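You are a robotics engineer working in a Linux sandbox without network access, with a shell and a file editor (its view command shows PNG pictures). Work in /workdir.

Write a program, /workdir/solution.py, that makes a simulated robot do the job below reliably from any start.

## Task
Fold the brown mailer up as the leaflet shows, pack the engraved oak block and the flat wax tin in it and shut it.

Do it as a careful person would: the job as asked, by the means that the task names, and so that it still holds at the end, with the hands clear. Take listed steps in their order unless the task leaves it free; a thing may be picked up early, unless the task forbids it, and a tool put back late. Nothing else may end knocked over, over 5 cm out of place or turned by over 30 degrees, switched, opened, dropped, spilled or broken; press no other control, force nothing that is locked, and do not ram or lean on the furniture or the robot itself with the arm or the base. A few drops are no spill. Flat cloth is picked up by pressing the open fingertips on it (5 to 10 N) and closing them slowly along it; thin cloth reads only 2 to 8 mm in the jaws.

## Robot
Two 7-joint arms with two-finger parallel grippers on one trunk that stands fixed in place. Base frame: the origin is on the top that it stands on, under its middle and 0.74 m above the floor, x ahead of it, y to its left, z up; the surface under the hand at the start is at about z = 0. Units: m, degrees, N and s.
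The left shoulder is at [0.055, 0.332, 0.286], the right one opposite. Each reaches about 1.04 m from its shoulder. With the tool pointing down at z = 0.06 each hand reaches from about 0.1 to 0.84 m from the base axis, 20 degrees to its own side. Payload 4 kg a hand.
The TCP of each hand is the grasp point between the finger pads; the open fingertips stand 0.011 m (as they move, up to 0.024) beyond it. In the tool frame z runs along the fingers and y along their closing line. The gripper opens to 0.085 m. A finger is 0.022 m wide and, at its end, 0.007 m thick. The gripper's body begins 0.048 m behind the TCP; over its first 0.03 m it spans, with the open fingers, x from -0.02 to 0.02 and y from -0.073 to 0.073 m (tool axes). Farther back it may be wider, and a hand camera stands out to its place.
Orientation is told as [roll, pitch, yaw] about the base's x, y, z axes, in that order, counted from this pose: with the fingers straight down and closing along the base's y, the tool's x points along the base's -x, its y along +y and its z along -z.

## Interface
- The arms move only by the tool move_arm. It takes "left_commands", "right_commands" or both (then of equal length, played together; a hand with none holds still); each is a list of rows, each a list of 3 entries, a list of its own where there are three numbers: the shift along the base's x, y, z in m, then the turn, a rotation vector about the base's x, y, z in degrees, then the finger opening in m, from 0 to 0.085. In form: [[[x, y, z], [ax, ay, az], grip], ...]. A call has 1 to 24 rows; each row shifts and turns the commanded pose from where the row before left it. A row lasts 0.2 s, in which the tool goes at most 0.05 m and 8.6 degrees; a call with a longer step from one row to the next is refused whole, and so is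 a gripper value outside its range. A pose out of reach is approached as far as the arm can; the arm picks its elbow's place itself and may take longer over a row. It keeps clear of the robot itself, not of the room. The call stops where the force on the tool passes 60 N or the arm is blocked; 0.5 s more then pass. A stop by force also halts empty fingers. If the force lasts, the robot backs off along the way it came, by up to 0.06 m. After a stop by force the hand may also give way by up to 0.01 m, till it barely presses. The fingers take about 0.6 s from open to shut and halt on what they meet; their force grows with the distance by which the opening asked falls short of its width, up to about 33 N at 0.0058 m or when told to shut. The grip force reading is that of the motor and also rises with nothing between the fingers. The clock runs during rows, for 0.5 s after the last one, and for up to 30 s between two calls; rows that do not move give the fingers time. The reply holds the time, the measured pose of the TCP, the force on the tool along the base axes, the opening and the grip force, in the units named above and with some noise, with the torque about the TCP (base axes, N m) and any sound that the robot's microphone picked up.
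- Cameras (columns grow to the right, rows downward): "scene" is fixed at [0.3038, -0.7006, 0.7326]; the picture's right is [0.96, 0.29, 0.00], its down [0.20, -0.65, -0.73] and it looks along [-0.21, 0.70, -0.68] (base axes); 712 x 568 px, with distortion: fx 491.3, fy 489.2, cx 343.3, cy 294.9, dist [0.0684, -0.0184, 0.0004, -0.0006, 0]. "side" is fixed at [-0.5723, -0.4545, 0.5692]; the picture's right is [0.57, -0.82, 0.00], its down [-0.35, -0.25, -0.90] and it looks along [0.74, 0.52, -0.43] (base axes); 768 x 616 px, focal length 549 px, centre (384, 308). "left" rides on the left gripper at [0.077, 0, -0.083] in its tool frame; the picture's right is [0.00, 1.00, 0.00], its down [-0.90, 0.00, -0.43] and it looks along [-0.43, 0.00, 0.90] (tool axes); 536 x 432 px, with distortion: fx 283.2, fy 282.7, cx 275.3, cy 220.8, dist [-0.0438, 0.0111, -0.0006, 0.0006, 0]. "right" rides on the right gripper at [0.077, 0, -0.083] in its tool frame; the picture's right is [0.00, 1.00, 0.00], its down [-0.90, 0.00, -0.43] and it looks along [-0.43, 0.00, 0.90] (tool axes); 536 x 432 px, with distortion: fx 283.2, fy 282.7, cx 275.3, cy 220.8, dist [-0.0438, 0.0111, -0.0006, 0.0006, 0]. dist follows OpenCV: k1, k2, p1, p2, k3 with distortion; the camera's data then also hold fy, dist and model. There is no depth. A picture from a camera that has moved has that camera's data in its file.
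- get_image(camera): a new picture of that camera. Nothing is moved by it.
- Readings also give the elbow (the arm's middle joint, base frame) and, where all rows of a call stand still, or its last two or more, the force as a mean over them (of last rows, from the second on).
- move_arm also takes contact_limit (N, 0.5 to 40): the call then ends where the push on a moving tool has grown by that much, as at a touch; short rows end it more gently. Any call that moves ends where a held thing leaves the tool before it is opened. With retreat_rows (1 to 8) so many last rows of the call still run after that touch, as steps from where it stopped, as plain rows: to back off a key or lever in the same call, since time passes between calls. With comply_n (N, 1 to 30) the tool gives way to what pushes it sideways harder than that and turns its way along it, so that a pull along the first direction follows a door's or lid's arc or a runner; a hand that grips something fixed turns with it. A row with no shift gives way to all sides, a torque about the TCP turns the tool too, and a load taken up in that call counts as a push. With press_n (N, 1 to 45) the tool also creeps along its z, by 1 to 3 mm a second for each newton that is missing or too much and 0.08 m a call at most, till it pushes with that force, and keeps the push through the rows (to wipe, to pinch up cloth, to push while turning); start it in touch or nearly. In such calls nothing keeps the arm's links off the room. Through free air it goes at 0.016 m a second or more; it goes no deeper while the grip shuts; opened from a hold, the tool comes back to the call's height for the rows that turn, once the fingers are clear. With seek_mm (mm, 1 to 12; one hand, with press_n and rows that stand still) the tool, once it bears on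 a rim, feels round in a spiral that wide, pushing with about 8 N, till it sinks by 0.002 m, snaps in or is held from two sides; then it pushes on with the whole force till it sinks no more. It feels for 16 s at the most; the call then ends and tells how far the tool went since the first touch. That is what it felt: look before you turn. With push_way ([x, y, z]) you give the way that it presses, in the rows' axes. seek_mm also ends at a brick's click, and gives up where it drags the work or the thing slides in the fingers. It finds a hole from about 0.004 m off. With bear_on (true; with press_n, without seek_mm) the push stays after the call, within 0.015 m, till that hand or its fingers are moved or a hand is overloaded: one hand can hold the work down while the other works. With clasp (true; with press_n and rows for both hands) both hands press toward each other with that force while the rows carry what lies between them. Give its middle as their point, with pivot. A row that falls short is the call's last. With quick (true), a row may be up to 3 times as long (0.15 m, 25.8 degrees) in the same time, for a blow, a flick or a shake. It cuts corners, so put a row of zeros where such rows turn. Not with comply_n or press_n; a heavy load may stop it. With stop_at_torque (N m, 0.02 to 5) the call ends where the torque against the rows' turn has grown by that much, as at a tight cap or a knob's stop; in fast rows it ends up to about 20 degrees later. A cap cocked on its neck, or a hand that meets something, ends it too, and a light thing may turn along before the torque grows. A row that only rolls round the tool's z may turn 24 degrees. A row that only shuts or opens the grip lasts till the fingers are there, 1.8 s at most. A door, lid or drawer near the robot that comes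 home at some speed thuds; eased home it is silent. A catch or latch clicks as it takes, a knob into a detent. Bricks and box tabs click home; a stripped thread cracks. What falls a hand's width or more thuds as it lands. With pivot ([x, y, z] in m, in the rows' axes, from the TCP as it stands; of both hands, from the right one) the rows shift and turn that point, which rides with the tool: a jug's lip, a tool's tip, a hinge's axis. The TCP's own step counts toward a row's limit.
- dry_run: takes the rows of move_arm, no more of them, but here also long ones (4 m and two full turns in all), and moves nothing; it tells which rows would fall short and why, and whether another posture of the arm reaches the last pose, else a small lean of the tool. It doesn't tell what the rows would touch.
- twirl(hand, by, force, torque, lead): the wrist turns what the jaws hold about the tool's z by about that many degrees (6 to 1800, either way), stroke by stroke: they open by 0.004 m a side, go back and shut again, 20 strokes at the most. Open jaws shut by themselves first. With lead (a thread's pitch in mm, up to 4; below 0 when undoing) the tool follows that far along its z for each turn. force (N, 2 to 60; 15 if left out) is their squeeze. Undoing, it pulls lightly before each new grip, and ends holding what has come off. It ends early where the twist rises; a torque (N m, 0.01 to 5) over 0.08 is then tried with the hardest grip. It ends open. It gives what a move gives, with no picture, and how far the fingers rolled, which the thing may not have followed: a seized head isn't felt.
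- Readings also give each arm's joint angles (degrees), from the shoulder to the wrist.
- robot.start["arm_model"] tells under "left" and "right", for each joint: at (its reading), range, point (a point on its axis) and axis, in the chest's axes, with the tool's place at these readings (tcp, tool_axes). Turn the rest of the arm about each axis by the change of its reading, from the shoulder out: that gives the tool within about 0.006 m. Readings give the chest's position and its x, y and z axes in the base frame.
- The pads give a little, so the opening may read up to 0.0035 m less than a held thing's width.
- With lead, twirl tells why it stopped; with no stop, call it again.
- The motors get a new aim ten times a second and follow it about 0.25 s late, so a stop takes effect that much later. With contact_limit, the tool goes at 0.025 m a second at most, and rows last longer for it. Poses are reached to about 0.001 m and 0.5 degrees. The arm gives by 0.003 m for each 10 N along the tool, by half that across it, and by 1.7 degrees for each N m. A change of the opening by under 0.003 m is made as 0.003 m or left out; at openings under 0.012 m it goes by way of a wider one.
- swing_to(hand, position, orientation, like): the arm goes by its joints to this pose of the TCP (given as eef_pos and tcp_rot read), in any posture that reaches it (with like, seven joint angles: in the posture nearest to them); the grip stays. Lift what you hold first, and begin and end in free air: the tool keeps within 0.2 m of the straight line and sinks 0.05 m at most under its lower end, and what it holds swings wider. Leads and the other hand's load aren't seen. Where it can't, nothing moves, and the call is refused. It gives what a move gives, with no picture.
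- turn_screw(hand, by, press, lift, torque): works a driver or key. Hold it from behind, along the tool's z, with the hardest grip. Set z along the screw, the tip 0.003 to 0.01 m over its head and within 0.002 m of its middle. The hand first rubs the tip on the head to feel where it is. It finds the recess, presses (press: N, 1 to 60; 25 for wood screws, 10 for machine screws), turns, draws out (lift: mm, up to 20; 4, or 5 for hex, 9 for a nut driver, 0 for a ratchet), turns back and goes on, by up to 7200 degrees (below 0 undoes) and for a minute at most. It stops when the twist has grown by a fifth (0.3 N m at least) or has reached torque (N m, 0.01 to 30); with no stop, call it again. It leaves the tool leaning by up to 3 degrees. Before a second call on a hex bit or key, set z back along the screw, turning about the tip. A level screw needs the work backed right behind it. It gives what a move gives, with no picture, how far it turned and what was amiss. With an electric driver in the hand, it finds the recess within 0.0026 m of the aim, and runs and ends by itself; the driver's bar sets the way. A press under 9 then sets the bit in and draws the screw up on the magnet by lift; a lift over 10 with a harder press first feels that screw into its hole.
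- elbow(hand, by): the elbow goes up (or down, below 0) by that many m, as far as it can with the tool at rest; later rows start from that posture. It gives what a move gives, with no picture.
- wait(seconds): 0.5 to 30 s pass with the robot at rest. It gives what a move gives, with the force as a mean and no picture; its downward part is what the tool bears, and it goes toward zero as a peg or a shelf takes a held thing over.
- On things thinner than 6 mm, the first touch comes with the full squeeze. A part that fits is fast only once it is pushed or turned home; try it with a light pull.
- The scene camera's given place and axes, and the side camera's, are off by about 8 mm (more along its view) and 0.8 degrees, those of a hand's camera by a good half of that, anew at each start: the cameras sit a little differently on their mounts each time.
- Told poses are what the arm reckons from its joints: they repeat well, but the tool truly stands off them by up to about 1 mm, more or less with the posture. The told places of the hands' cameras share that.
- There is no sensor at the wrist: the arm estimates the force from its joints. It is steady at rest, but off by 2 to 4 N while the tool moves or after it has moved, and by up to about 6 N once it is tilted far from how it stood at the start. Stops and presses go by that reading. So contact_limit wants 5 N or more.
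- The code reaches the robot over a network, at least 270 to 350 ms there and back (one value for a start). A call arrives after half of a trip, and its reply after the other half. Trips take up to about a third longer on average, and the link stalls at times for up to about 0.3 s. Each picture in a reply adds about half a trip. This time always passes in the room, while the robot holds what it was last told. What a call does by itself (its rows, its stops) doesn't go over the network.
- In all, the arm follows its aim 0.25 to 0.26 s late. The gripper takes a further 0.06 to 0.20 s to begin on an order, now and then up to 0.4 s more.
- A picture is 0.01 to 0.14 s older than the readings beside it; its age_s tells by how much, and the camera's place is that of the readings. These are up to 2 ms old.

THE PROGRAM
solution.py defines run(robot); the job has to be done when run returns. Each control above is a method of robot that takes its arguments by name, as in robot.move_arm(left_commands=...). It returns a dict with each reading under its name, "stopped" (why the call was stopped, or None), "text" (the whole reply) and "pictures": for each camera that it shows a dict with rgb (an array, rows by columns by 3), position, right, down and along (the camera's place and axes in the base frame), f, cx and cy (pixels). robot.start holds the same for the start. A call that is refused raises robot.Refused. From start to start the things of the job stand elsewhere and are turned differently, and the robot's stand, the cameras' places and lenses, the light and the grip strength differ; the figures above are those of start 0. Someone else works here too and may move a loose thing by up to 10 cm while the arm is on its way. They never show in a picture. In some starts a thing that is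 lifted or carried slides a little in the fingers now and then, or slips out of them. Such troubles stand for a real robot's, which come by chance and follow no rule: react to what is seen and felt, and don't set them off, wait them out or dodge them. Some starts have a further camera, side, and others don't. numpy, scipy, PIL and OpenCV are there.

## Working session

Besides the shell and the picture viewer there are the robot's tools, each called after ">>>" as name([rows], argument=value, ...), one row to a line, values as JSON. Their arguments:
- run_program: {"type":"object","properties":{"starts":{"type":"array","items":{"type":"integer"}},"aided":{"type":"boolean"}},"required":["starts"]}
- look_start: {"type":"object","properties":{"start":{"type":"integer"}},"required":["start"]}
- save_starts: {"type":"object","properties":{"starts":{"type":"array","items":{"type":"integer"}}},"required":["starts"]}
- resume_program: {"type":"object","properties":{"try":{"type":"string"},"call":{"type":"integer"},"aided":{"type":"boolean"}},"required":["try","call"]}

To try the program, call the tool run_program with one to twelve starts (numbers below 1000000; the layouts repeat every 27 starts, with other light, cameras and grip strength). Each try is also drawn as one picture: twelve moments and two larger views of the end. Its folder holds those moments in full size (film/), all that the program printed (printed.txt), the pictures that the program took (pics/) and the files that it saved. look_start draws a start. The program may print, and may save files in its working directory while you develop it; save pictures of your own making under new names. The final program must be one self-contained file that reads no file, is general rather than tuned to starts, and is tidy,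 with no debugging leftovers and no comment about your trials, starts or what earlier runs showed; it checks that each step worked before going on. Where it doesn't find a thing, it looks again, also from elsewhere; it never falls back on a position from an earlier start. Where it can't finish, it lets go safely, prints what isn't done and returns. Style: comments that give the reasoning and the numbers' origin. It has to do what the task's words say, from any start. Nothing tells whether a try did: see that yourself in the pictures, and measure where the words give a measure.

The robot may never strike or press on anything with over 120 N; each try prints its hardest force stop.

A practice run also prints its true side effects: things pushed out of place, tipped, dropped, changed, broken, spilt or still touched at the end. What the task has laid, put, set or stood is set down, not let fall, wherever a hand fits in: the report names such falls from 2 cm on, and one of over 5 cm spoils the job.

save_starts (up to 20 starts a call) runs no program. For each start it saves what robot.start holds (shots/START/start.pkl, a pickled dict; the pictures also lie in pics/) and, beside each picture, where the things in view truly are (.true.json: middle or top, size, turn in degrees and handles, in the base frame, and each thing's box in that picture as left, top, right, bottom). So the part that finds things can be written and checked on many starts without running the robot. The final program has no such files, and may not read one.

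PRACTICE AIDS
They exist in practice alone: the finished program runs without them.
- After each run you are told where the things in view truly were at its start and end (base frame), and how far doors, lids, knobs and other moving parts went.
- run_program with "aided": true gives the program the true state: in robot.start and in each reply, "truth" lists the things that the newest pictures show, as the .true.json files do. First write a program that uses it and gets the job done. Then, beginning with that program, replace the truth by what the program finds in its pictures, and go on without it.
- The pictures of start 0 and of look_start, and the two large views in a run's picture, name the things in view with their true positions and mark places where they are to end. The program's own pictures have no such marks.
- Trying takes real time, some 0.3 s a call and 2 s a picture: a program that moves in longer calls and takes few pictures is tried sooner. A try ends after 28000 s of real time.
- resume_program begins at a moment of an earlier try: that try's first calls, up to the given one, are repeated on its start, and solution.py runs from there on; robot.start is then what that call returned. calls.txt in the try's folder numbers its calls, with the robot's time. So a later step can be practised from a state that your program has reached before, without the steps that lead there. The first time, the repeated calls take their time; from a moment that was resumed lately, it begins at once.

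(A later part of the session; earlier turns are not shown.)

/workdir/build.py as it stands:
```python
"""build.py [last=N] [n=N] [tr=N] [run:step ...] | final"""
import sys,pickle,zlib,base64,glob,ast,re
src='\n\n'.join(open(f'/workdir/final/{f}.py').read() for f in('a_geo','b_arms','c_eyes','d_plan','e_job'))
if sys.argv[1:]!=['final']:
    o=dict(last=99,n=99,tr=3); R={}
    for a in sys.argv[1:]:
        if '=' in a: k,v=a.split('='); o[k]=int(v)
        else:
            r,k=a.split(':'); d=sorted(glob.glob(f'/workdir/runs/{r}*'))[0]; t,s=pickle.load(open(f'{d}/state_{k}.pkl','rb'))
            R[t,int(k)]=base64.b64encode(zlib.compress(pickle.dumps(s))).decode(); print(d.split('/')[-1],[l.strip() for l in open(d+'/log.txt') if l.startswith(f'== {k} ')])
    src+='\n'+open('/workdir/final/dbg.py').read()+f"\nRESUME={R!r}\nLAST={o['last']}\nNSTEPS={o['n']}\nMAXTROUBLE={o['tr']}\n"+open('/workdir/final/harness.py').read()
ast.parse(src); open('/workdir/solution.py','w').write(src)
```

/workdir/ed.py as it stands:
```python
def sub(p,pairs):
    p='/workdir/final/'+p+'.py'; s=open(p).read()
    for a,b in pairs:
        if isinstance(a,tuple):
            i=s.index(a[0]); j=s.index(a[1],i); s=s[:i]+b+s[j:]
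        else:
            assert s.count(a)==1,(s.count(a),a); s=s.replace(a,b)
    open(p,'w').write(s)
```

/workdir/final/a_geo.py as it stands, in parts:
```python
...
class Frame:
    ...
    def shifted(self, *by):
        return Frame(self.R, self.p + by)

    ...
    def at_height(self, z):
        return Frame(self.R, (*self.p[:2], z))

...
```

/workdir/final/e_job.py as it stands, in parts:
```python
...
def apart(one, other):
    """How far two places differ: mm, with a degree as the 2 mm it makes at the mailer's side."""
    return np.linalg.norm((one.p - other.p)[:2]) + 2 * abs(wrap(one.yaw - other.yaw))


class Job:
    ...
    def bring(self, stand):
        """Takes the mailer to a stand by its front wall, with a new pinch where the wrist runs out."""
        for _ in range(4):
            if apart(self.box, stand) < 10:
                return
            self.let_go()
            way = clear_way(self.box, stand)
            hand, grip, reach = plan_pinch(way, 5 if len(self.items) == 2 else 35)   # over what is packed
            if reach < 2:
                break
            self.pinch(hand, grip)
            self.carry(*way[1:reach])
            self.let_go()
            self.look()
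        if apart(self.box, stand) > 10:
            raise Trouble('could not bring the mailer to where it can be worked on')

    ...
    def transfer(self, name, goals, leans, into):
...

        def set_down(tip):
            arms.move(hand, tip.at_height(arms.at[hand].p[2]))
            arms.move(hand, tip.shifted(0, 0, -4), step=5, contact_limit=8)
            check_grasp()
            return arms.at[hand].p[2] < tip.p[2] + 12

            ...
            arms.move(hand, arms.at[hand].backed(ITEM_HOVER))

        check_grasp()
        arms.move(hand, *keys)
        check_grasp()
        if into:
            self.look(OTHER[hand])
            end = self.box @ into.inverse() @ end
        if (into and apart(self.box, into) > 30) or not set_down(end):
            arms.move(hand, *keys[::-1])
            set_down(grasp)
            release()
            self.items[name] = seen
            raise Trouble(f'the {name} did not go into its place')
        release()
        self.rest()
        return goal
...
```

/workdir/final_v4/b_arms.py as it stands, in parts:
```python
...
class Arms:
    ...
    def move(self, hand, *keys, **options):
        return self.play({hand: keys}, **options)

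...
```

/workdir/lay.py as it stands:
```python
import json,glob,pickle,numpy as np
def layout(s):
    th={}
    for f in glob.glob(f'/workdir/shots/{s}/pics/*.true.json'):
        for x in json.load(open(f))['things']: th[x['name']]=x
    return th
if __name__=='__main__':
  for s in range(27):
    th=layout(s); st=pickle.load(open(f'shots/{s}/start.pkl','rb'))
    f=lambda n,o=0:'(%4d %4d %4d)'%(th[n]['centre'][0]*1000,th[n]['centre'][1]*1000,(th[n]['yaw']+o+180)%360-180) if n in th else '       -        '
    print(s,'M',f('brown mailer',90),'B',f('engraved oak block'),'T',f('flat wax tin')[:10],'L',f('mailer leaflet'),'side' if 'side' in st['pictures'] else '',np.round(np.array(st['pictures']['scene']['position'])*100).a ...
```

```bash
cd /workdir; cat runs/073_start13/log.txt | cut -c1-250
```

```text
1 c6 l[89 19 45] F[ 0 -2  2] g79 (213.8,21.4,0.0) front=90 lw=88 lid=43 rw=88 tuck=49
2 c8 l[77 19 40] F[0 0 2] g79 (213.8,21.4,0.0) front=90 lw=88 lid=43 rw=88 tuck=49
3 c10 l[77 18 40] F[ 0 -1  2] g79 (213.8,21.4,0.0) front=90 lw=88 lid=43 rw=88 tuck=49
4 c14 l[77 18 40] F[ 0 -1  2] g79 r[-35  -2 136] F[-1 -1  0] g67 (213.8,21.4,0.0) front=90 lw=88 lid=43 rw=88 tuck=58
5 c16 l[76 19 40] F[ 0 -1  2] g79 r[-36  -2 128] F[-1  0  1] g67 (214.8,21.0,0.0) front=90 lw=88 lid=45 rw=88 tuck=67
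6 c18 l[70 19 40] F[ 4 -1  5] g79 r[-32  -2 128] F[-2  0  1] g67 (210.6,20.8,0.0) front=90 lw=88 lid=45 rw=88 tuck=69
7 c20 l[69 19 40] F[2 0 4] g79 r[-31  -2 125] F[-2  0  3] g64 (210.4,20.8,0.0) front=90 lw=88 lid=46 rw=88 tuck=79
8 c22 l[69 19 40] F[2 0 3] g79 r[-27  -1 119] F[-3 -1  4] g62 (210.6,20.8,0.0) front=90 lw=88 lid=47 rw=88 tuck=91
9 c24 l[69 19 40] F[3 0 3] g79 r[-22  -1 115] F[-5  0  4] g56 (210.6,21.2,0.0) front=90 lw=88 lid=47 rw=88 tuck=104
10 c26 l[70 18 40] F[3 0 3] g79 r[-18  -1 111] F[-5  1  6] g48 (210.8,20.8,1.0) front=90 lw=88 lid=48 rw=88 tuck=117
11 c28 l[70 18 40] F[4 0 2] g79 r[-23  -1 102] F[-4 -1  7] g46 (210.8,20.8,1.0) front=90 lw=88 lid=54 rw=88 tuck=117
12 c30 l[70 18 40] F[4 0 2] g79 r[-27  -1  96] F[-4 -1  8] g46 (210.8,20.8,1.0) front=90 lw=88 lid=60 rw=88 tuck=113
13 c32 l[70 18 41] F[2 0 3] g79 r[-31  -1  90] F[-2  0  6] g44 (210.2,20.6,1.0) front=90 lw=89 lid=66 rw=89 tuck=110
14 c34 l[71 18 40] F[1 0 2] g79 r[-34  -1  86] F[ 0 -1  6] g41 (209.2,20.6,1.0) front=90 lw=89 lid=71 rw=89 tuck=112
15 c36 l[72 20 40] F[1 0 3] g79 r[-42  -1  84] F[0 0 1] g54 (208.2,20.6,0.0) front=90 lw=89 lid=72 rw=89 tuck=103
16 c38 l[72 20 40] F[1 0 3] g79 r[-46  -1 116] F[-2  1  1] g54 (208.2,20.6,0.0) front=90 lw=89 lid=72 rw=89 tuck=103
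17 c40 l[72 19 40] F[1 0 3] g79 r[-27  -1 151] F[-1  1  1] g54 (208.2,20.6,0.0) front=90 lw=89 lid=72 rw=89 tuck=103
18 c42 l[72 20 40] F[1 0 3] g79 r[-27  -1 150] F[-1  1  1] g0 (208.2,20.6,0.0) front=90 lw=89 lid=72 rw=89 tuck=103
19 c44 l[71 19 40] F[1 0 3] g79 r[-28  -1  80] F[-4 -5 28] g0 (208.4,20.8,0.0) front=90 lw=89 lid=82 rw=89 tuck=97
20 c47 l[71 19 40] F[1 0 3] g79 r[-27  -1 150] F[0 0 0] g0 (208.4,20.8,0.0) front=90 lw=89 lid=82 rw=89 tuck=96
21 c49 l[ 97  19 150] F[-1 -2  2] g79 r[-27  -1 150] F[0 0 0] g0 (208.4,20.8,0.0) front=90 lw=89 lid=82 rw=89 tuck=96
22 c52 r[-27  -1 150] F[0 0 0] g0 (208.4,20.8,0.0) front=90 lw=89 lid=82 rw=89 tuck=96
23 c56 (208.4,20.8,0.0) front=90 lw=89 lid=82 rw=89 tuck=96
```

```bash
cd /workdir; cat > e8.py <<'EOF'
from ed import sub
sub('e_job',[
("""        def set_down(tip):
            arms.move(hand, tip.at_height(arms.at[hand].p[2]))
            arms.move(hand, tip.shifted(0, 0, -4), step=5, contact_limit=8)
""","""        def set_down(tip, shove=(0, 0, 0)):
            arms.move(hand, tip.at_height(arms.at[hand].p[2]))
            low = tip.shifted(0, 0, 12)
            arms.move(hand, low, low.shifted(*shove), tip.shifted(*shove).shifted(0, 0, -4), step=5, contact_limit=8)
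"""),
("""        if (into and apart(self.box, into) > 30) or not set_down(end):""",
"""        # The block is shoved up to the back wall, 10 mm off, or the tuck would come down on it.
        shove = self.box.R[:, 0] * (12 if into and name == 'block' else 0)
        if (into and apart(self.box, into) > 30) or not set_down(end, shove):"""),
("""            if apart(self.box, stand) < 10:
                return""","""            if apart(self.box, stand) < 16:
                return"""),("        if apart(self.box, stand) > 10:\n            raise","        if apart(self.box, stand) > 16:\n            raise"),
])
EOF
python3 e8.py; python3 sim.py 13 | cut -c1-200; python3 build.py tr=3
```

```text
13 (171.0,139.4,-167.0) block>[160. 568.] pr25 pr-45 pl45 pr-45 block>box tin>box pr-55 pr-55 878 cpu5
('crease the back wall', 'l', 'wall') (0, 13, array([259., 214.,  36.])) 1
('fold in the left ears', 'r', 'trunk') (-10, 13, array([124.,  23.,   5.])) 1
('crease the tuck', 'l', 'other') (-7, 13, array([359.,  85., 144.])) 1
```

>>> run_program(starts=[0,7,5,2,21,11], aided=true)

```text
start 0: the program ran to its end; ended at 1281 s after 441 calls; force stops 0; side effects: none; picture: runs/074_start0/film.png
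truly, at the start (base frame, m): brown mailer middle [0.201, 0.155, 0.002], turned -99.0 degrees; engraved oak block middle [0.17, 0.595, 0.01], turned 96.0 degrees; brown mailer inside top [0.205, 0.154, 0.003], turned -99.0 degrees; flat wax tin middle [0.037, -0.109, 0.01], turned -10.0 degrees; brown mailer right lid wing middle [0.37, 0.01, 0.002], turned to 0.0 degrees (shut 90.0, open 0.0); brown mailer lid middle [0.388, 0.126, 0.002], turned to -0.0 degrees (shut 90.0, open 0.0); brown mailer right back ear middle [0.274, 0.014, 0.002], turned to 0.0 degrees (shut 90.0, open 0.0); brown mailer back wall middle [0.296, 0.14, 0.002], turned to -0.0 degrees (shut 90.0, open 0.0); brown mailer tuck flap middle [0.476, 0.112, 0.002], turned to -0.0 degrees (shut 90.0, open 0.0); brown mailer left lid wing middle [0.406, 0.241, 0.002], turned to 0.0 degrees (shut 90.0, open 0.0); brown mailer right outer wall middle [0.18, 0.019, 0.002], turned to 0.0 degrees (shut 90.0, open 0.0); brown mailer right wall top middle [0.175, -0.017, 0.002], turned to 0.0 degrees (shut 90.0, open 0.0); brown mailer left back ear middle [0.314, 0.266, 0.002], turned to 0.0 degrees (shut 90.0, open 0.0); brown mailer right inner wall middle [0.169, -0.053, 0.002], turned to 0.0 degrees (shut 90.0, open 0.0); mailer leaflet middle [0.431, -0.262, 0.133], turned -95.0 degrees; brown mailer left outer wall middle [0.223, 0.29, 0.002], turned to 0.0 degrees (shut 90.0, open 0.0)
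truly, at the end (base frame, m): brown mailer middle [0.206, 0.02, 0.002], turned -90.0 degrees; engraved oak block middle [0.214, -0.008, 0.013], turned -180.0 degrees; brown mailer inside top [0.21, 0.02, 0.003], turned -90.0 degrees; flat wax tin middle [0.204, 0.058, 0.013], turned 124.0 degrees; mailer leaflet middle [0.431, -0.262, 0.133], turned -95.0 degrees; brown mailer left wall top middle [0.206, 0.12, 0.069], turned to 83.7 degrees (shut 90.0, open 0.0); brown mailer right wall top middle [0.206, -0.08, 0.069], turned to 79.4 degrees (shut 90.0, open 0.0); brown mailer left back ear middle [0.239, 0.12, 0.033], turned to 89.6 degrees (shut 90.0, open 0.0); brown mailer left lid wing middle [0.206, 0.112, 0.042], turned to 89.1 degrees (shut 90.0, open 0.0); brown mailer left outer wall middle [0.206, 0.123, 0.035], turned to 89.6 degrees (shut 90.0, open 0.0); brown mailer left inner wall middle [0.206, 0.116, 0.036], turned to 95.6 degrees (shut 90.0, open 0.0); brown mailer right back ear middle [0.24, -0.08, 0.033], turned to 89.6 degrees (shut 90.0, open 0.0); brown mailer left front ear middle [0.172, 0.12, 0.034], turned to 89.5 degrees (shut 90.0, open 0.0); brown mailer right lid wing middle [0.207, -0.072, 0.042], turned to 89.1 degrees (shut 90.0, open 0.0); brown mailer right outer wall middle [0.206, -0.084, 0.035], turned to 89.7 degrees (shut 90.0, open 0.0); brown mailer right inner wall middle [0.206, -0.076, 0.037], turned to 99.9 degrees (shut 90.0, open 0.0)
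truly, parts that move: brown mailer right lid wing turns from 90 (shut) to 0 (open) degrees: 0 at the start, 0 to 105.8 on the way, 89.1 at the end; brown mailer lid turns from 90 (shut) to 0 (open) degrees: -0 at the start, -87.1 to 106.7 on the way, 90.4 at the end; brown mailer right back ear turns from 90 (shut) to 0 (open) degrees: 0 at the start, -78.2 to 143 on the way, 89.6 at the end; brown mailer back wall turns from 90 (shut) to 0 (open) degrees: -0 at the start, -0.8 to 162 on the way, 90.9 at the end; brown mailer tuck flap turns from 90 (shut) to 0 (open) degrees: -0 at the start, -0.6 to 120.4 on the way, 89.3 at the end; brown mailer left lid wing turns from 90 (shut) to 0 (open) degrees: 0 at the start, -1.1 to 103.6 on the way, 89.1 at the end; brown mailer right outer wall turns from 90 (shut) to 0 (open) degrees: 0 at the start, -1.4 to 90 on the way, 89.7 at the end; brown mailer right wall top turns from 90 (shut) to 0 (open) degrees: 0 at the start, 0 to 80.6 on the way, 79.4 at the end
DONE

start 7: the program ran to its end; ended at 1265 s after 430 calls; force stops 0; side effects: sample mailer right dust is still touched; picture: runs/074_start7/film.png
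truly, at the start (base frame, m): brown mailer middle [0.126, -0.115, 0.002], turned -87.0 degrees; engraved oak block middle [0.062, 0.181, 0.01], turned 60.0 degrees; brown mailer inside top [0.13, -0.115, 0.003], turned -87.0 degrees; flat wax tin middle [0.195, -0.444, 0.01], turned -146.0 degrees; mailer leaflet middle [0.382, -0.574, 0.133], turned -96.0 degrees; brown mailer tuck flap middle [0.404, -0.101, 0.002], turned to -0.0 degrees (shut 90.0, open 0.0); brown mailer left lid wing middle [0.309, 0.012, 0.002], turned to 0.0 degrees (shut 90.0, open 0.0); brown mailer lid middle [0.315, -0.105, 0.002], turned to -0.0 degrees (shut 90.0, open 0.0); brown mailer back wall middle [0.221, -0.11, 0.002], turned to -0.0 degrees (shut 90.0, open 0.0); brown mailer left back ear middle [0.213, 0.017, 0.002], turned to 0.0 degrees (shut 90.0, open 0.0); brown mailer right lid wing middle [0.321, -0.222, 0.002], turned to 0.0 degrees (shut 90.0, open 0.0); brown mailer right back ear middle [0.227, -0.238, 0.002], turned to 0.0 degrees (shut 90.0, open 0.0); brown mailer left outer wall middle [0.119, 0.022, 0.002], turned to 0.0 degrees (shut 90.0, open 0.0); brown mailer left wall top middle [0.117, 0.058, 0.002], turned to 0.0 degrees (shut 90.0, open 0.0); brown mailer left inner wall middle [0.115, 0.095, 0.002], turned to 0.0 degrees (shut 90.0, open 0.0); brown mailer right outer wall middle [0.134, -0.252, 0.002], turned to 0.0 degrees (shut 90.0, open 0.0)
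truly, at the end (base frame, m): brown mailer middle [0.244, 0.018, 0.002], turned -77.0 degrees; engraved oak block middle [0.26, -0.006, 0.013], turned -167.0 degrees; brown mailer inside top [0.248, 0.019, 0.003], turned -77.0 degrees; flat wax tin middle [0.267, 0.066, 0.013], turned 2.0 degrees; brown mailer left lid wing middle [0.249, 0.127, 0.124], turned to 58.4 degrees (shut 90.0, open 0.0); brown mailer right lid wing middle [0.298, -0.078, 0.124], turned to 55.4 degrees (shut 90.0, open 0.0); brown mailer right wall top middle [0.267, -0.079, 0.068], turned to 91.4 degrees (shut 90.0, open 0.0); brown mailer left wall top middle [0.221, 0.116, 0.068], turned to 91.6 degrees (shut 90.0, open 0.0); brown mailer tuck flap middle [0.277, 0.026, 0.216], turned to 0.7 degrees (shut 90.0, open 0.0); brown mailer lid middle [0.294, 0.03, 0.127], turned to 11.0 degrees (shut 90.0, open 0.0); brown mailer right outer wall middle [0.268, -0.083, 0.035], turned to 89.6 degrees (shut 90.0, open 0.0); brown mailer left back ear middle [0.255, 0.123, 0.034], turned to 89.5 degrees (shut 90.0, open 0.0); brown mailer right inner wall middle [0.266, -0.076, 0.035], turned to 88.0 degrees (shut 90.0, open 0.0); brown mailer right back ear middle [0.3, -0.072, 0.034], turned to 89.5 degrees (shut 90.0, open 0.0); brown mailer right front ear middle [0.234, -0.087, 0.034], turned to 89.5 degrees (shut 90.0, open 0.0); brown mailer left outer wall middle [0.221, 0.119, 0.035], turned to 89.6 degrees (shut 90.0, open 0.0)
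truly, parts that move: brown mailer tuck flap turns from 90 (shut) to 0 (open) degrees: -0 at the start, -0.6 to 6.4 on the way, 0.7 at the end; brown mailer left lid wing turns from 90 (shut) to 0 (open) degrees: 0 at the start, -1.1 to 105 on the way, 58.4 at the end; brown mailer lid turns from 90 (shut) to 0 (open) degrees: -0 at the start, -87.9 to 106.4 on the way, 11 at the end; brown mailer back wall turns from 90 (shut) to 0 (open) degrees: -0 at the start, -0.4 to 162 on the way, 89.6 at the end; brown mailer left back ear turns from 90 (shut) to 0 (open) degrees: 0 at the start, -77.6 to 144.5 on the way, 89.5 at the end; brown mailer right lid wing turns from 90 (shut) to 0 (open) degrees: 0 at the start, -0.1 to 104.3 on the way, 55.4 at the end; brown mailer right back ear turns from 90 (shut) to 0 (open) degrees: 0 at the start, -77.6 to 144.9 on the way, 89.5 at the end; brown mailer left outer wall turns from 90 (shut) to 0 (open) degrees: 0 at the start, 0 to 90.1 on the way, 89.6 at the end
Trying to crease the wings: a wing did not keep its crease.
Trying to crease the wings: a wing is not between the fingers.
Trying to crease the wings: a wing is not between the fingers.
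Trying to crease the wings: a wing is not between the fingers.

start 5: the program ran to its end; ended at 1324 s after 475 calls; force stops 0; side effects: none; picture: runs/074_start5/film.png
truly, at the start (base frame, m): brown mailer middle [0.173, -0.08, 0.002], turned 88.0 degrees; engraved oak block middle [0.209, -0.435, 0.01], turned -59.0 degrees; brown mailer inside top [0.169, -0.08, 0.003], turned 88.0 degrees; flat wax tin middle [0.084, 0.156, 0.01], turned 90.0 degrees; brown mailer front wall middle [0.268, -0.083, 0.002], turned to 0.0 degrees (shut 90.0, open 0.0); brown mailer right front ear middle [0.271, 0.044, 0.002], turned to -0.0 degrees (shut 90.0, open 0.0); brown mailer left front ear middle [0.263, -0.211, 0.002], turned to -0.0 degrees (shut 90.0, open 0.0); brown mailer right outer wall middle [0.177, 0.057, 0.002], turned to 0.0 degrees (shut 90.0, open 0.0); brown mailer right wall top middle [0.178, 0.093, 0.002], turned to 0.0 degrees (shut 90.0, open 0.0); brown mailer right inner wall middle [0.179, 0.13, 0.002], turned to 0.0 degrees (shut 90.0, open 0.0); brown mailer left outer wall middle [0.17, -0.217, 0.002], turned to 0.0 degrees (shut 90.0, open 0.0); brown mailer left inner wall middle [0.167, -0.29, 0.002], turned to 0.0 degrees (shut 90.0, open 0.0); brown mailer left wall top middle [0.169, -0.254, 0.002], turned to 0.0 degrees (shut 90.0, open 0.0); brown mailer back wall middle [0.078, -0.078, 0.002], turned to -0.0 degrees (shut 90.0, open 0.0); brown mailer right back ear middle [0.083, 0.05, 0.002], turned to 0.0 degrees (shut 90.0, open 0.0)
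truly, at the end (base frame, m): brown mailer middle [0.213, 0.02, 0.002], turned -90.0 degrees; engraved oak block middle [0.221, -0.009, 0.013], turned 180.0 degrees; brown mailer inside top [0.217, 0.02, 0.003], turned -90.0 degrees; flat wax tin middle [0.209, 0.056, 0.013], turned -39.0 degrees; brown mailer left wall top middle [0.213, 0.12, 0.069], turned to 81.7 degrees (shut 90.0, open 0.0); brown mailer right wall top middle [0.213, -0.08, 0.069], turned to 79.5 degrees (shut 90.0, open 0.0); brown mailer left back ear middle [0.246, 0.12, 0.033], turned to 89.6 degrees (shut 90.0, open 0.0); brown mailer left lid wing middle [0.213, 0.112, 0.043], turned to 89.1 degrees (shut 90.0, open 0.0); brown mailer left outer wall middle [0.213, 0.123, 0.035], turned to 89.6 degrees (shut 90.0, open 0.0); brown mailer left inner wall middle [0.213, 0.116, 0.037], turned to 97.6 degrees (shut 90.0, open 0.0); brown mailer right back ear middle [0.246, -0.08, 0.033], turned to 89.6 degrees (shut 90.0, open 0.0); brown mailer left front ear middle [0.178, 0.12, 0.034], turned to 89.5 degrees (shut 90.0, open 0.0); brown mailer right lid wing middle [0.213, -0.072, 0.043], turned to 89.1 degrees (shut 90.0, open 0.0); brown mailer right outer wall middle [0.213, -0.084, 0.035], turned to 89.7 degrees (shut 90.0, open 0.0); brown mailer right inner wall middle [0.213, -0.076, 0.037], turned to 99.8 degrees (shut 90.0, open 0.0); brown mailer lid middle [0.213, 0.02, 0.068], turned to 89.3 degrees (shut 90.0, open 0.0)
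truly, parts that move: brown mailer front wall turns from 90 (shut) to 0 (open) degrees: 0 at the start, 0 to 128.6 on the way, 89.3 at the end; brown mailer right front ear turns from 90 (shut) to 0 (open) degrees: -0 at the start, -0 to 143.8 on the way, 89.6 at the end; brown mailer left front ear turns from 90 (shut) to 0 (open) degrees: -0 at the start, -0 to 146.2 on the way, 89.5 at the end; brown mailer right outer wall turns from 90 (shut) to 0 (open) degrees: 0 at the start, -0.8 to 90.1 on the way, 89.7 at the end; brown mailer right wall top turns from 90 (shut) to 0 (open) degrees: 0 at the start, 0 to 80.2 on the way, 79.5 at the end; brown mailer right inner wall turns from 90 (shut) to 0 (open) degrees: 0 at the start, 0 to 110.8 on the way, 99.8 at the end; brown mailer left outer wall turns from 90 (shut) to 0 (open) degrees: 0 at the start, 0 to 90 on the way, 89.6 at the end; brown mailer left inner wall turns from 90 (shut) to 0 (open) degrees: 0 at the start, 0 to 109 on the way, 97.6 at the end
Trying to raise the front wall: the tin is not in the fingers.
DONE

start 2: the program ran to its end; ended at 1230 s after 450 calls; force stops 0; side effects: none; picture: runs/074_start2/film.png
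truly, at the start (base frame, m): brown mailer middle [0.188, 0.133, 0.002], turned -83.0 degrees; engraved oak block middle [0.115, 0.637, 0.01], turned -56.0 degrees; brown mailer inside top [0.192, 0.134, 0.003], turned -83.0 degrees; flat wax tin middle [0.15, -0.185, 0.01], turned -171.0 degrees; brown mailer right lid wing middle [0.39, 0.04, 0.002], turned to 0.0 degrees (shut 90.0, open 0.0); brown mailer right back ear middle [0.296, 0.018, 0.002], turned to 0.0 degrees (shut 90.0, open 0.0); brown mailer lid middle [0.375, 0.156, 0.002], turned to -0.0 degrees (shut 90.0, open 0.0); brown mailer back wall middle [0.282, 0.145, 0.002], turned to -0.0 degrees (shut 90.0, open 0.0); brown mailer tuck flap middle [0.464, 0.167, 0.002], turned to -0.0 degrees (shut 90.0, open 0.0); mailer leaflet middle [0.432, -0.22, 0.133], turned -98.0 degrees; brown mailer right outer wall middle [0.204, -0.003, 0.002], turned to 0.0 degrees (shut 90.0, open 0.0); brown mailer right wall top middle [0.209, -0.039, 0.002], turned to 0.0 degrees (shut 90.0, open 0.0); brown mailer right inner wall middle [0.213, -0.075, 0.002], turned to 0.0 degrees (shut 90.0, open 0.0); brown mailer left lid wing middle [0.361, 0.273, 0.002], turned to 0.0 degrees (shut 90.0, open 0.0); brown mailer left back ear middle [0.265, 0.271, 0.002], turned to 0.0 degrees (shut 90.0, open 0.0); brown mailer right front ear middle [0.11, -0.005, 0.002], turned to -0.0 degrees (shut 90.0, open 0.0)
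truly, at the end (base frame, m): brown mailer middle [0.203, 0.018, 0.002], turned -89.0 degrees; engraved oak block middle [0.212, -0.008, 0.013], turned 1.0 degrees; brown mailer inside top [0.207, 0.018, 0.003], turned -89.0 degrees; flat wax tin middle [0.196, 0.056, 0.013], turned 57.0 degrees; mailer leaflet middle [0.432, -0.22, 0.133], turned -98.0 degrees; brown mailer left wall top middle [0.201, 0.118, 0.069], turned to 84.1 degrees (shut 90.0, open 0.0); brown mailer right wall top middle [0.205, -0.082, 0.069], turned to 83.5 degrees (shut 90.0, open 0.0); brown mailer left back ear middle [0.234, 0.119, 0.033], turned to 89.6 degrees (shut 90.0, open 0.0); brown mailer left lid wing middle [0.201, 0.11, 0.043], turned to 89.1 degrees (shut 90.0, open 0.0); brown mailer left outer wall middle [0.201, 0.122, 0.035], turned to 89.6 degrees (shut 90.0, open 0.0); brown mailer left inner wall middle [0.201, 0.114, 0.036], turned to 95.2 degrees (shut 90.0, open 0.0); brown mailer right back ear middle [0.238, -0.081, 0.033], turned to 89.6 degrees (shut 90.0, open 0.0); brown mailer right lid wing middle [0.205, -0.074, 0.043], turned to 89.1 degrees (shut 90.0, open 0.0); brown mailer right outer wall middle [0.205, -0.085, 0.035], turned to 89.6 degrees (shut 90.0, open 0.0); brown mailer left front ear middle [0.167, 0.117, 0.034], turned to 89.5 degrees (shut 90.0, open 0.0); brown mailer right inner wall middle [0.205, -0.078, 0.036], turned to 95.8 degrees (shut 90.0, open 0.0)
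truly, parts that move: brown mailer right lid wing turns from 90 (shut) to 0 (open) degrees: 0 at the start, 0 to 104.1 on the way, 89.1 at the end; brown mailer right back ear turns from 90 (shut) to 0 (open) degrees: 0 at the start, -77.8 to 146 on the way, 89.6 at the end; brown mailer lid turns from 90 (shut) to 0 (open) degrees: -0 at the start, -87.4 to 107 on the way, 89.9 at the end; brown mailer back wall turns from 90 (shut) to 0 (open) degrees: -0 at the start, -0.8 to 162 on the way, 91 at the end; brown mailer tuck flap turns from 90 (shut) to 0 (open) degrees: -0 at the start, -0.6 to 110.7 on the way, 89.8 at the end; brown mailer right outer wall turns from 90 (shut) to 0 (open) degrees: 0 at the start, -0.9 to 90.2 on the way, 89.6 at the end; brown mailer right wall top turns from 90 (shut) to 0 (open) degrees: 0 at the start, 0 to 98.8 on the way, 83.5 at the end; brown mailer right inner wall turns from 90 (shut) to 0 (open) degrees: 0 at the start, 0 to 110.3 on the way, 95.8 at the end
Trying to tuck the lid in: the lid did not stay shut.
DONE

start 21: the program ran to its end; ended at 1463 s after 521 calls; force stops 0; side effects: none; picture: runs/074_start21/film.png
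truly, at the start (base frame, m): brown mailer middle [0.12, -0.135, 0.002], turned 87.0 degrees; engraved oak block middle [0.221, -0.455, 0.01], turned -53.0 degrees; brown mailer inside top [0.116, -0.135, 0.003], turned 87.0 degrees; flat wax tin middle [0.212, 0.301, 0.01], turned -106.0 degrees
truly, at the end (base frame, m): brown mailer middle [0.21, 0.018, 0.002], turned -89.0 degrees; engraved oak block middle [0.219, -0.009, 0.013], turned -179.0 degrees; brown mailer inside top [0.214, 0.018, 0.003], turned -89.0 degrees; flat wax tin middle [0.207, 0.057, 0.013], turned 29.0 degrees; brown mailer left wall top middle [0.209, 0.118, 0.069], turned to 82.2 degrees (shut 90.0, open 0.0); brown mailer right wall top middle [0.211, -0.082, 0.069], turned to 80.0 degrees (shut 90.0, open 0.0); brown mailer left back ear middle [0.243, 0.118, 0.033], turned to 89.6 degrees (shut 90.0, open 0.0); brown mailer left lid wing middle [0.209, 0.11, 0.043], turned to 89.1 degrees (shut 90.0, open 0.0); brown mailer left outer wall middle [0.209, 0.121, 0.035], turned to 89.6 degrees (shut 90.0, open 0.0); brown mailer left inner wall middle [0.209, 0.114, 0.036], turned to 97.1 degrees (shut 90.0, open 0.0); brown mailer right back ear middle [0.244, -0.082, 0.033], turned to 89.6 degrees (shut 90.0, open 0.0); brown mailer left front ear middle [0.175, 0.118, 0.034], turned to 89.5 degrees (shut 90.0, open 0.0); brown mailer right lid wing middle [0.211, -0.074, 0.043], turned to 89.1 degrees (shut 90.0, open 0.0); brown mailer right outer wall middle [0.211, -0.086, 0.035], turned to 89.7 degrees (shut 90.0, open 0.0); brown mailer right inner wall middle [0.211, -0.078, 0.037], turned to 99.3 degrees (shut 90.0, open 0.0); brown mailer lid middle [0.211, 0.018, 0.068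], turned to 89.5 degrees (shut 90.0, open 0.0)
truly, parts that move: brown mailer right inner wall turns from 90 (shut) to 0 (open) degrees: 0 at the start, 0 to 111.5 on the way, 99.3 at the end; brown mailer left front ear turns from 90 (shut) to 0 (open) degrees: -0 at the start, -0 to 145.7 on the way, 89.5 at the end; brown mailer front wall turns from 90 (shut) to 0 (open) degrees: 0 at the start, 0 to 132.7 on the way, 89.4 at the end; brown mailer left outer wall turns from 90 (shut) to 0 (open) degrees: 0 at the start, 0 to 89.9 on the way, 89.6 at the end; brown mailer left wall top turns from 90 (shut) to 0 (open) degrees: 0 at the start, 0 to 98.1 on the way, 82.2 at the end; brown mailer left inner wall turns from 90 (shut) to 0 (open) degrees: 0 at the start, 0 to 107.5 on the way, 97.1 at the end; brown mailer right front ear turns from 90 (shut) to 0 (open) degrees: -0 at the start, -0 to 143.8 on the way, 89.6 at the end; brown mailer right wall top turns from 90 (shut) to 0 (open) degrees: 0 at the start, 0 to 80.1 on the way, 80 at the end
Trying to find the mailer, the block and the tin: out of reach.
Trying to fold in the right ears: swing_to was refused: it found no way there; nothing moved.
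DONE

start 11: the program ran to its end; ended at 1377 s after 471 calls; force stops 0; side effects: none; picture: runs/074_start11/film.png
truly, at the start (base frame, m): brown mailer middle [0.145, -0.119, 0.002], turned -105.0 degrees; engraved oak block middle [0.335, 0.081, 0.01], turned 127.0 degrees; brown mailer inside top [0.148, -0.12, 0.003], turned -105.0 degrees; flat wax tin middle [0.059, -0.544, 0.01], turned 21.0 degrees; mailer leaflet middle [0.392, -0.576, 0.133], turned -96.0 degrees; brown mailer left lid wing middle [0.358, -0.055, 0.002], turned to 0.0 degrees (shut 90.0, open 0.0); brown mailer left back ear middle [0.268, -0.02, 0.002], turned to 0.0 degrees (shut 90.0, open 0.0); brown mailer lid middle [0.326, -0.168, 0.002], turned to -0.0 degrees (shut 90.0, open 0.0); brown mailer tuck flap middle [0.413, -0.191, 0.002], turned to -0.0 degrees (shut 90.0, open 0.0); brown mailer back wall middle [0.236, -0.143, 0.002], turned to -0.0 degrees (shut 90.0, open 0.0); brown mailer left outer wall middle [0.18, 0.014, 0.002], turned to 0.0 degrees (shut 90.0, open 0.0); brown mailer left wall top middle [0.19, 0.049, 0.002], turned to 0.0 degrees (shut 90.0, open 0.0); brown mailer left inner wall middle [0.199, 0.084, 0.002], turned to 0.0 degrees (shut 90.0, open 0.0); brown mailer right lid wing middle [0.297, -0.281, 0.002], turned to 0.0 degrees (shut 90.0, open 0.0); brown mailer right back ear middle [0.202, -0.266, 0.002], turned to 0.0 degrees (shut 90.0, open 0.0); brown mailer left front ear middle [0.087, 0.029, 0.002], turned to -0.0 degrees (shut 90.0, open 0.0)
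truly, at the end (base frame, m): brown mailer middle [0.211, 0.02, 0.002], turned -90.0 degrees; engraved oak block middle [0.219, -0.006, 0.013], turned -1.0 degrees; brown mailer inside top [0.215, 0.02, 0.003], turned -90.0 degrees; flat wax tin middle [0.21, 0.061, 0.013], turned -115.0 degrees; brown mailer left wall top middle [0.212, 0.12, 0.069], turned to 88.0 degrees (shut 90.0, open 0.0); brown mailer right wall top middle [0.211, -0.08, 0.069], turned to 79.8 degrees (shut 90.0, open 0.0); brown mailer left back ear middle [0.246, 0.12, 0.033], turned to 89.6 degrees (shut 90.0, open 0.0); brown mailer left lid wing middle [0.212, 0.112, 0.043], turned to 89.1 degrees (shut 90.0, open 0.0); brown mailer left outer wall middle [0.212, 0.124, 0.035], turned to 89.6 degrees (shut 90.0, open 0.0); brown mailer left inner wall middle [0.212, 0.116, 0.036], turned to 91.4 degrees (shut 90.0, open 0.0); brown mailer right back ear middle [0.244, -0.08, 0.033], turned to 89.6 degrees (shut 90.0, open 0.0); brown mailer left front ear middle [0.178, 0.12, 0.034], turned to 89.5 degrees (shut 90.0, open 0.0); brown mailer right lid wing middle [0.211, -0.072, 0.043], turned to 89.1 degrees (shut 90.0, open 0.0); brown mailer right outer wall middle [0.211, -0.083, 0.035], turned to 89.7 degrees (shut 90.0, open 0.0); brown mailer right inner wall middle [0.211, -0.076, 0.037], turned to 99.5 degrees (shut 90.0, open 0.0); brown mailer lid middle [0.212, 0.02, 0.068], turned to 89.6 degrees (shut 90.0, open 0.0)
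truly, parts that move: brown mailer left lid wing turns from 90 (shut) to 0 (open) degrees: 0 at the start, -1.6 to 105.5 on the way, 89.1 at the end; brown mailer left back ear turns from 90 (shut) to 0 (open) degrees: 0 at the start, -77.3 to 144.7 on the way, 89.6 at the end; brown mailer lid turns from 90 (shut) to 0 (open) degrees: -0 at the start, -88.1 to 106.9 on the way, 89.6 at the end; brown mailer tuck flap turns from 90 (shut) to 0 (open) degrees: -0 at the start, -0.6 to 115.2 on the way, 90.1 at the end; brown mailer back wall turns from 90 (shut) to 0 (open) degrees: -0 at the start, -0.8 to 162 on the way, 91 at the end; brown mailer left outer wall turns from 90 (shut) to 0 (open) degrees: 0 at the start, 0 to 89.9 on the way, 89.6 at the end; brown mailer left wall top turns from 90 (shut) to 0 (open) degrees: 0 at the start, 0 to 98.1 on the way, 88 at the end; brown mailer left inner wall turns from 90 (shut) to 0 (open) degrees: 0 at the start, 0 to 96.1 on the way, 91.4 at the end
DONE
```

```bash
cd /workdir; cp -r final final_v5; for s in 7 2; do echo "#### $s"; cat runs/074_start$s/log.txt | grep -v ">carry" | cut -c1-190; done
```

```text
#### 7
== 0 find the mailer, the block and the tin call 0 t 0.0
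  item block c17 (62.5,182.5,60.2) | true [ 62. 181.  10.] 60.0
  item tin c17 (196.4,-444.5,0.0) | true [ 195. -444.   10.] -146.0
 found c17 t59 (127.6,-114.8,3.0)  | err(1.2,0.1,0.0) true 
== 1 raise the front wall call 17 t 59.4
 >park c17 block
  item block c22 (60.3,179.6,59.9) | true [ 62. 181.  10.] 60.0
   call 30 move_arm: stopped in row 9 (right hand): the force on the tool changed by as much as was asked; the commanded pose now l []
 >draw_blank c36
 look  0s  c42 t151 (125.8,-113.4,2.7)  | err(-0.6,1.7,-0.3) true 
 look  0s  c55 t194 (187.0,121.8,19.9)  | err(1.6,0.2,-0.1) true 
 look lr 0s  c59 t206 (187.3,121.3,19.9)  | err(1.7,-0.3,-0.1) true 
   call 61 move_arm: stopped in row 4 (left hand): the force on the tool changed by as much as was asked; the commanded pose now li []
 look r 0s  c65 t226 (185.1,120.4,19.8)  | err(-0.7,-0.4,-0.2) true 
 look  1s [front=75|front=0] c80 t271 (187.3,121.2,20.0) front=75 | err(1.1,-0.2,0.0) true 
== 2 raise the back wall call 80 t 270.9
 >pinch c80 right [-61.4  25.    5. ] 90
 look rl 0s  c84 t282 (187.6,120.8,20.1) front=74 | err(1.5,-0.7,0.1) true front=73
 >lift_lid c88
 look l 0s  c91 t308 (150.4,129.2,27.0) front=90 | err(0.5,-1.2,0.0) true front=89
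   call 93 move_arm: stopped in row 4 (left hand): the force on the tool changed by as much as was asked; the commanded pose now li []
 look l 1s [back=72 lid=0|back=71 lid=1] c122 t396 (222.0,-47.1,-0.0) front=90 back=72 lid=0 | err(-0.2,-0.3,-0.0) true back=71
== 3 crease the back wall call 122 t 395.6
 look l 0s  c124 t401 (149.6,130.7,27.0) front=90 back=69 lid=-2 | err(-0.0,0.8,0.0) true back=68
   call 129 force {'left': array([23.6, 14.5, 20.3]), 'right': array([-10.6,  -8.2,   5.2])}
   call 131 force {'left': array([21.3, 13.6, 26.7]), 'right': array([-10.7,  -7.9,   3.7])}
   call 133 force {'left': array([20.6,  9.6, 30.4]), 'right': array([-10.9,  -8. ,   4. ])}
 look l 1s [back=80 lid=-32|back=85 lid=-40] c143 t453 (150.1,129.8,27.0) front=91 back=80 lid=-32 | err(-0.2,-0.6,0.0) true lid=-40 back=85 rbe=-44 lbe=-44
== 4 fold in the left ears call 143 t 453.2
 >pinch c150 right [-61.4 -45.    5. ] -90
 look rl 1s  c154 t481 (206.3,-53.2,-0.1) front=75 back=79 lid=-34 | err(0.5,-0.2,-0.1) true back=83 front=73
 look l 0s  c161 t499 (205.0,-53.1,0.0) front=88 back=81 lid=-35 | err(0.6,-0.1,0.0) true front=90
 look l 0s [lfe=85|lfe=83] [lbe=85|lbe=84] c175 t547 (232.0,-65.9,-0.0) front=88 back=82 lid=-35 | err(0.6,0.7,-0.0) true lbe=84 lfe=83
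== 5 fold in the right ears call 175 t 546.8
 >pinch c175 left [-61.4  45.    5. ] 90
 look lr 0s  c185 t567 (232.8,-66.5,0.5) front=74 back=81 lid=-37 | err(1.2,0.1,0.5) true front=74
 look r 0s  c192 t588 (205.0,53.8,-0.0) front=89 back=83 lid=-39 | err(-0.2,-1.2,-0.0) true front=90
 look r 0s [rfe=85|rfe=83] [rbe=85|rbe=81] c206 t635 (232.0,65.5,-0.0) front=88 back=82 lid=-40 | err(0.6,-1.9,-0.0) true rbe=81 rfe=83
== 6 roll the right wall over call 206 t 634.9
 look r 0s  c211 t644 (232.0,66.1,-0.0) front=88 back=83 lid=-41 | err(0.2,-1.9,-0.0) true 
   call 230 move_arm: None ['heard: click, click']
== 7 roll the left wall over call 234 t 696.8
 >pinch c234 right [-61.4 -45.    5. ] -90
 look rl 0s  c245 t722 (232.5,68.3,-0.3) lid=-42 | err(0.8,0.3,-0.3) true back=88 rbe=90 ro=90 rt=80 ri=99 rfe=90
 look l 0s  c252 t742 (232.0,-65.8,-0.0) lid=-41 | err(-0.4,0.4,-0.0) true 
   call 263 move_arm: None ['heard: click, click']
== 8 pack the block call 267 t 777.9
  item block c280 (106.5,-576.3,90.1) | true [ 105. -579.   10.] 90.0
 look l 0s  c286 t832 (222.9,20.0,0.3) lid=-39 | err(0.5,0.0,0.3) true li=98 lt=81 lbe=90 lo=90 lfe=90
   call 288 move_arm: stopped in row 23 (right hand): the force on the tool changed by as much as was asked; the commanded pose now  []
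== 9 pack the tin call 293 t 857.0
 >park c294 tin
  item tin c297 (191.0,-445.5,-0.1) | true [ 195. -444.   10.] -146.0
   call 303 move_arm: stopped in row 9 (right hand): the force on the tool changed by as much as was asked; the commanded pose now l []
  item tin c312 (249.0,-528.8,0.7) | true [ 245. -527.   10.] 124.0
 look l 0s  c318 t923 (228.8,20.1,0.4) lid=-39 | err(1.2,0.5,0.4) true 
   call 320 move_arm: stopped in row 21 (right hand): the force on the tool changed by as much as was asked; the commanded pose now  []
== 10 stand the lid upright call 325 t 951.2
 >pinch c325 right [-61.4 -55.   35. ] 90
 look rl 0s  c329 t961 (229.7,20.9,0.5) lid=-38 | err(1.9,1.3,0.5) true 
 look l 0s  c335 t972 (212.0,54.1,-0.0) lid=-39 | err(0.4,0.1,-0.0) true 
 look l 0s [lid=1|lid=-3] c343 t1012 (212.0,53.8,-0.0) lid=1 | err(-0.2,-0.0,-0.0) true lid=-3 back=91
== 11 crease the wings call 343 t 1012.5
 look  0s  c352 t1032 (222.2,20.2,-0.1) lid=0 | err(0.2,0.6,-0.1) true 
 look  0s [lw=10|lw=59] [rw=60|rw=59] c369 t1084 (223.6,21.1,-0.4) lid=3 | err(0.6,0.8,-0.4) true rw=59 lw=59
!! trouble at call 369 
 look  0s  c371 t1084 (223.6,21.1,-0.4) lid=3 | err(0.6,0.8,-0.4) true 
 look  0s  c373 t1084 (223.7,21.1,-0.4) lid=3 | err(0.7,0.7,-0.4) true 
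!! trouble at call 379 
 look  0s  c389 t1144 (245.0,21.4,-9.5) lid=2 | err(0.6,0.6,0.5) true lid=-0
 >pinch c389 right [-61.4  25.   35. ] 90
 look rl 0s  c393 t1153 (246.2,22.5,-9.8) lid=3 | err(1.4,1.6,0.2) true 
 look  0s  c404 t1177 (222.9,19.8,0.0) lid=1 | err(0.5,0.8,0.0) true 
 look  0s  c406 t1177 (222.8,19.7,-0.1) lid=1 | err(0.5,0.7,-0.1) true 
!! trouble at call 412 
 look  0s  c422 t1235 (220.8,18.2,1.3) lid=4 | err(0.8,0.5,0.3) true lid=2 rt=91 li=88 ri=88 lt=92
 look  0s  c424 t1235 (220.8,18.2,1.3) lid=5 | err(0.8,0.5,0.3) true 
!! trouble at call 430 
end call 430 t 1264.8
#### 2
== 0 find the mailer, the block and the tin call 0 t 0.0
  item block c17 (111.8,639.7,124.3) | true [115. 637.  10.] -56.0
  item tin c17 (148.8,-184.2,0.3) | true [ 150. -185.   10.] -171.0
 found c17 t56 (185.7,135.0,7.1)  | err(-1.9,1.9,0.1) true 
== 1 raise the front wall call 17 t 56.1
 >park c17 tin
  item tin c22 (148.0,-182.3,-1.4) | true [ 150. -185.   10.] -171.0
   call 29 move_arm: stopped in row 9 (left hand): the force on the tool changed by as much as was asked; the commanded pose now li []
 look lr 0s  c39 t123 (185.3,135.6,7.2)  | err(-2.2,2.5,0.2) true 
   call 41 move_arm: stopped in row 4 (left hand): the force on the tool changed by as much as was asked; the commanded pose now li []
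 look r 0s  c45 t141 (188.0,134.0,7.0)  | err(0.3,0.6,-0.0) true 
 look  1s [front=75|front=-0] c60 t184 (186.3,134.4,7.4) front=75 | err(-2.4,1.3,0.4) true 
== 2 raise the back wall call 60 t 184.1
 >pinch c60 right [-61.4  25.    5. ] 90
 look rl 0s  c64 t194 (186.8,133.7,7.5) front=75 | err(-2.1,0.8,0.5) true front=75
 >lift_lid c68
 look l 0s  c71 t220 (150.2,129.5,27.0) front=90 | err(-0.4,0.8,0.0) true front=90
   call 73 move_arm: stopped in row 4 (left hand): the force on the tool changed by as much as was asked; the commanded pose now li []
 look l 1s [back=72 lid=6|back=74 lid=1] c102 t308 (222.0,-47.8,-0.0) front=91 back=72 lid=6 | err(0.4,0.6,-0.0) true back=74
== 3 crease the back wall call 102 t 307.7
 look l 0s  c104 t313 (149.8,130.4,27.0) front=89 back=70 lid=5 | err(0.6,1.3,-0.0) true 
   call 109 force {'left': array([22.6, 13.7, 19.9]), 'right': array([-13.2,  -9.8,   0.9])}
   call 111 force {'left': array([20. , 12.9, 27.5]), 'right': array([-13.1, -10. ,   0.4])}
   call 113 force {'left': array([20.5, 10.3, 36.8]), 'right': array([-13.3, -10. ,   0. ])}
 look l 1s [back=80 lid=-26|back=90 lid=-39] c123 t365 (149.5,131.0,27.0) front=90 back=80 lid=-26 | err(0.5,2.0,-0.0) true back=90 lid=-39 lbe=-44 rbe=-44
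== 4 fold in the left ears call 123 t 364.9
 >pinch c130 right [-61.4 -45.    5. ] -90
 look rl 0s  c134 t392 (202.9,-55.3,-0.1) front=77 back=78 lid=-28 | err(-2.3,1.1,-0.1) true back=84 front=75
 look l 0s  c141 t410 (205.0,-54.8,0.0) front=90 back=81 lid=-30 | err(-0.4,1.6,0.0) true front=90
 look l 0s [lfe=85|lfe=84] [lbe=85|lbe=82] c155 t460 (232.0,-65.9,-0.0) front=89 back=81 lid=-32 | err(-0.4,1.7,-0.0) true lbe=82 lfe=84
== 5 fold in the right ears call 155 t 460.2
 >pinch c155 left [-61.4  45.    5. ] 90
 look lr 1s  c165 t481 (230.3,-66.0,0.0) front=75 back=79 lid=-36 | err(-2.1,1.6,0.0) true front=75
 look r 0s  c172 t501 (205.0,55.3,-0.0) front=89 back=81 lid=-37 | err(0.2,1.3,-0.0) true back=82 rbe=-37 front=90
 look r 0s [rfe=85|rfe=84] [rbe=85|rbe=84] c186 t548 (232.0,66.0,-0.0) front=89 back=80 lid=-37 | err(0.4,1.0,-0.0) true rbe=84 rfe=84
== 6 roll the right wall over call 186 t 548.3
 look r 0s  c191 t557 (232.0,66.2,-0.0) front=89 back=80 lid=-37 | err(0.4,1.2,-0.0) true 
   call 202 force {'left': array([-1. ,  4.8, -0.5]), 'right': array([ -1.5, -12.1,  44.3])}
   call 206 move_arm: None ['heard: click, click']
   call 206 force {'left': array([-0.6,  4.1,  2.3]), 'right': array([ -0.8, -14.8,  51.4])}
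== 7 roll the left wall over call 210 t 601.7
 >pinch c210 right [-61.4 -45.    5. ] -90
 look rl 0s  c221 t627 (231.0,66.1,0.5) lid=-38 | err(-0.8,1.0,0.5) true back=88 ri=95 rbe=90 rt=84 ro=90 rfe=90
 look l 0s  c228 t646 (232.0,-65.0,0.0) lid=-38 | err(0.6,1.0,0.0) true 
   call 236 move_arm: stopped in row 3 (left hand): the held thing left the tool; the commanded pose is now the measured one []
   call 240 move_arm: None ['heard: click, click']
   call 240 force {'left': array([-3.3,  9.2, 53.2]), 'right': array([ 0.9, -3.2, -0.5])}
== 8 pack the block call 244 t 683.6
  item block c257 (112.7,637.4,124.0) | true [115. 637.  10.] -56.0
 look r 0s  c263 t731 (220.4,19.6,0.4) lid=-37 | err(-2.4,1.6,0.4) true lo=90 lt=85 li=94
   call 265 move_arm: stopped in row 23 (left hand): the force on the tool changed by as much as was asked; the commanded pose now l []
== 9 pack the tin call 270 t 758.6
  item tin c274 (271.8,486.7,-0.9) | true [274. 484.  10.] -170.0
 look r 0s  c279 t782 (222.3,19.5,0.5) lid=-37 | err(-1.9,1.9,0.5) true lbe=90 lfe=90
   call 281 move_arm: stopped in row 21 (left hand): the force on the tool changed by as much as was asked; the commanded pose now l []
== 10 stand the lid upright call 286 t 804.6
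 >pinch c286 right [-61.4 -55.   35. ] 90
 look rl 0s  c290 t814 (223.0,18.1,0.7) lid=-36 | err(-1.5,0.5,0.7) true 
 look l 0s  c296 t825 (212.0,55.4,-0.0) lid=-37 | err(0.2,1.4,-0.0) true 
 look l 0s [lid=4|lid=-1] c304 t865 (212.0,55.4,-0.0) lid=4 | err(-0.2,1.3,-0.0) true back=91 lid=-1
== 11 crease the wings call 304 t 865.0
 look  0s  c313 t884 (219.4,20.4,0.3) lid=1 | err(-2.6,1.5,0.3) true 
 look  1s [lw=60|lw=59] [rw=60|rw=58] c330 t936 (218.1,22.1,-0.5) lid=3 | err(-2.5,1.1,0.5) true lw=59 rw=58
== 12 crease the tuck call 330 t 936.4
 >pinch c330 right [-61.4 -55.   35. ] 90
 look rl 0s  c334 t947 (219.2,20.9,-0.5) lid=4 | err(-1.7,0.3,0.5) true 
 look l 0s  c340 t959 (212.0,54.9,0.0) lid=2 | err(-1.2,0.8,0.0) true 
 look l 0s [tuck=50|tuck=1] c353 t998 (212.0,55.3,0.0) lid=-13 | err(-0.8,1.3,0.0) true lid=-15
== 13 stand the lid upright again call 353 t 997.7
 look l 0s  c355 t1001 (212.0,55.1,0.0) lid=-13 | err(-0.8,1.1,0.0) true 
 look l 0s [lid=1|lid=-5] c364 t1041 (212.0,55.7,0.0) lid=1 | err(-0.8,1.6,0.0) true lid=-5
== 14 lower the lid with its wings inside call 364 t 1041.0
 look  1s [lid=-3 tuck=50 lw=60 rw=60|lid=-5 tuck=48 lw=59 rw=58] c373 t1060 (220.4,19.7,0.3) lid=-3 | err(-1.6,1.3,0.3) true tuck=48
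 look  0s  c379 t1073 (220.3,19.9,0.2) lid=-1 | err(-1.7,1.6,0.2) true 
 look  1s [lid=45 tuck=50 lw=88 rw=88|lid=41 tuck=49 lw=88 rw=88] c393 t1106 (211.2,19.8,0.7) lid=45 | err(-1.8,1.4,0.7) true lid=41 lw=88 rw=88
== 15 tuck the lid in call 393 t 1106.2
 look lr 0s  c397 t1113 (211.1,20.0,0.8) lid=45 | err(-2.1,1.4,0.8) true 
   call 404 move_arm: stopped in row 9 (right hand): the held thing left the tool; the commanded pose is now the measured one []
 look  1s [lid=90 tuck=70 lw=88 rw=88|lid=41 tuck=49 lw=89 rw=89] c421 t1168 (204.1,19.2,1.0) lid=90 | err(-2.2,1.3,0.0) true 
!! trouble at call 421 
 look  0s  c423 t1168 (204.2,19.3,1.1) lid=85 | err(-2.1,1.3,0.1) true 
 look lr 0s  c427 t1176 (203.9,19.9,1.2) lid=90 | err(-2.6,2.1,0.2) true lid=90
 look  1s [lid=90 tuck=90 lw=88 rw=88|lid=90 tuck=49 lw=89 rw=89] c450 t1229 (201.0,19.3,1.3) lid=90 | err(-2.0,1.4,0.3) true 
end call 450 t 1228.7
```

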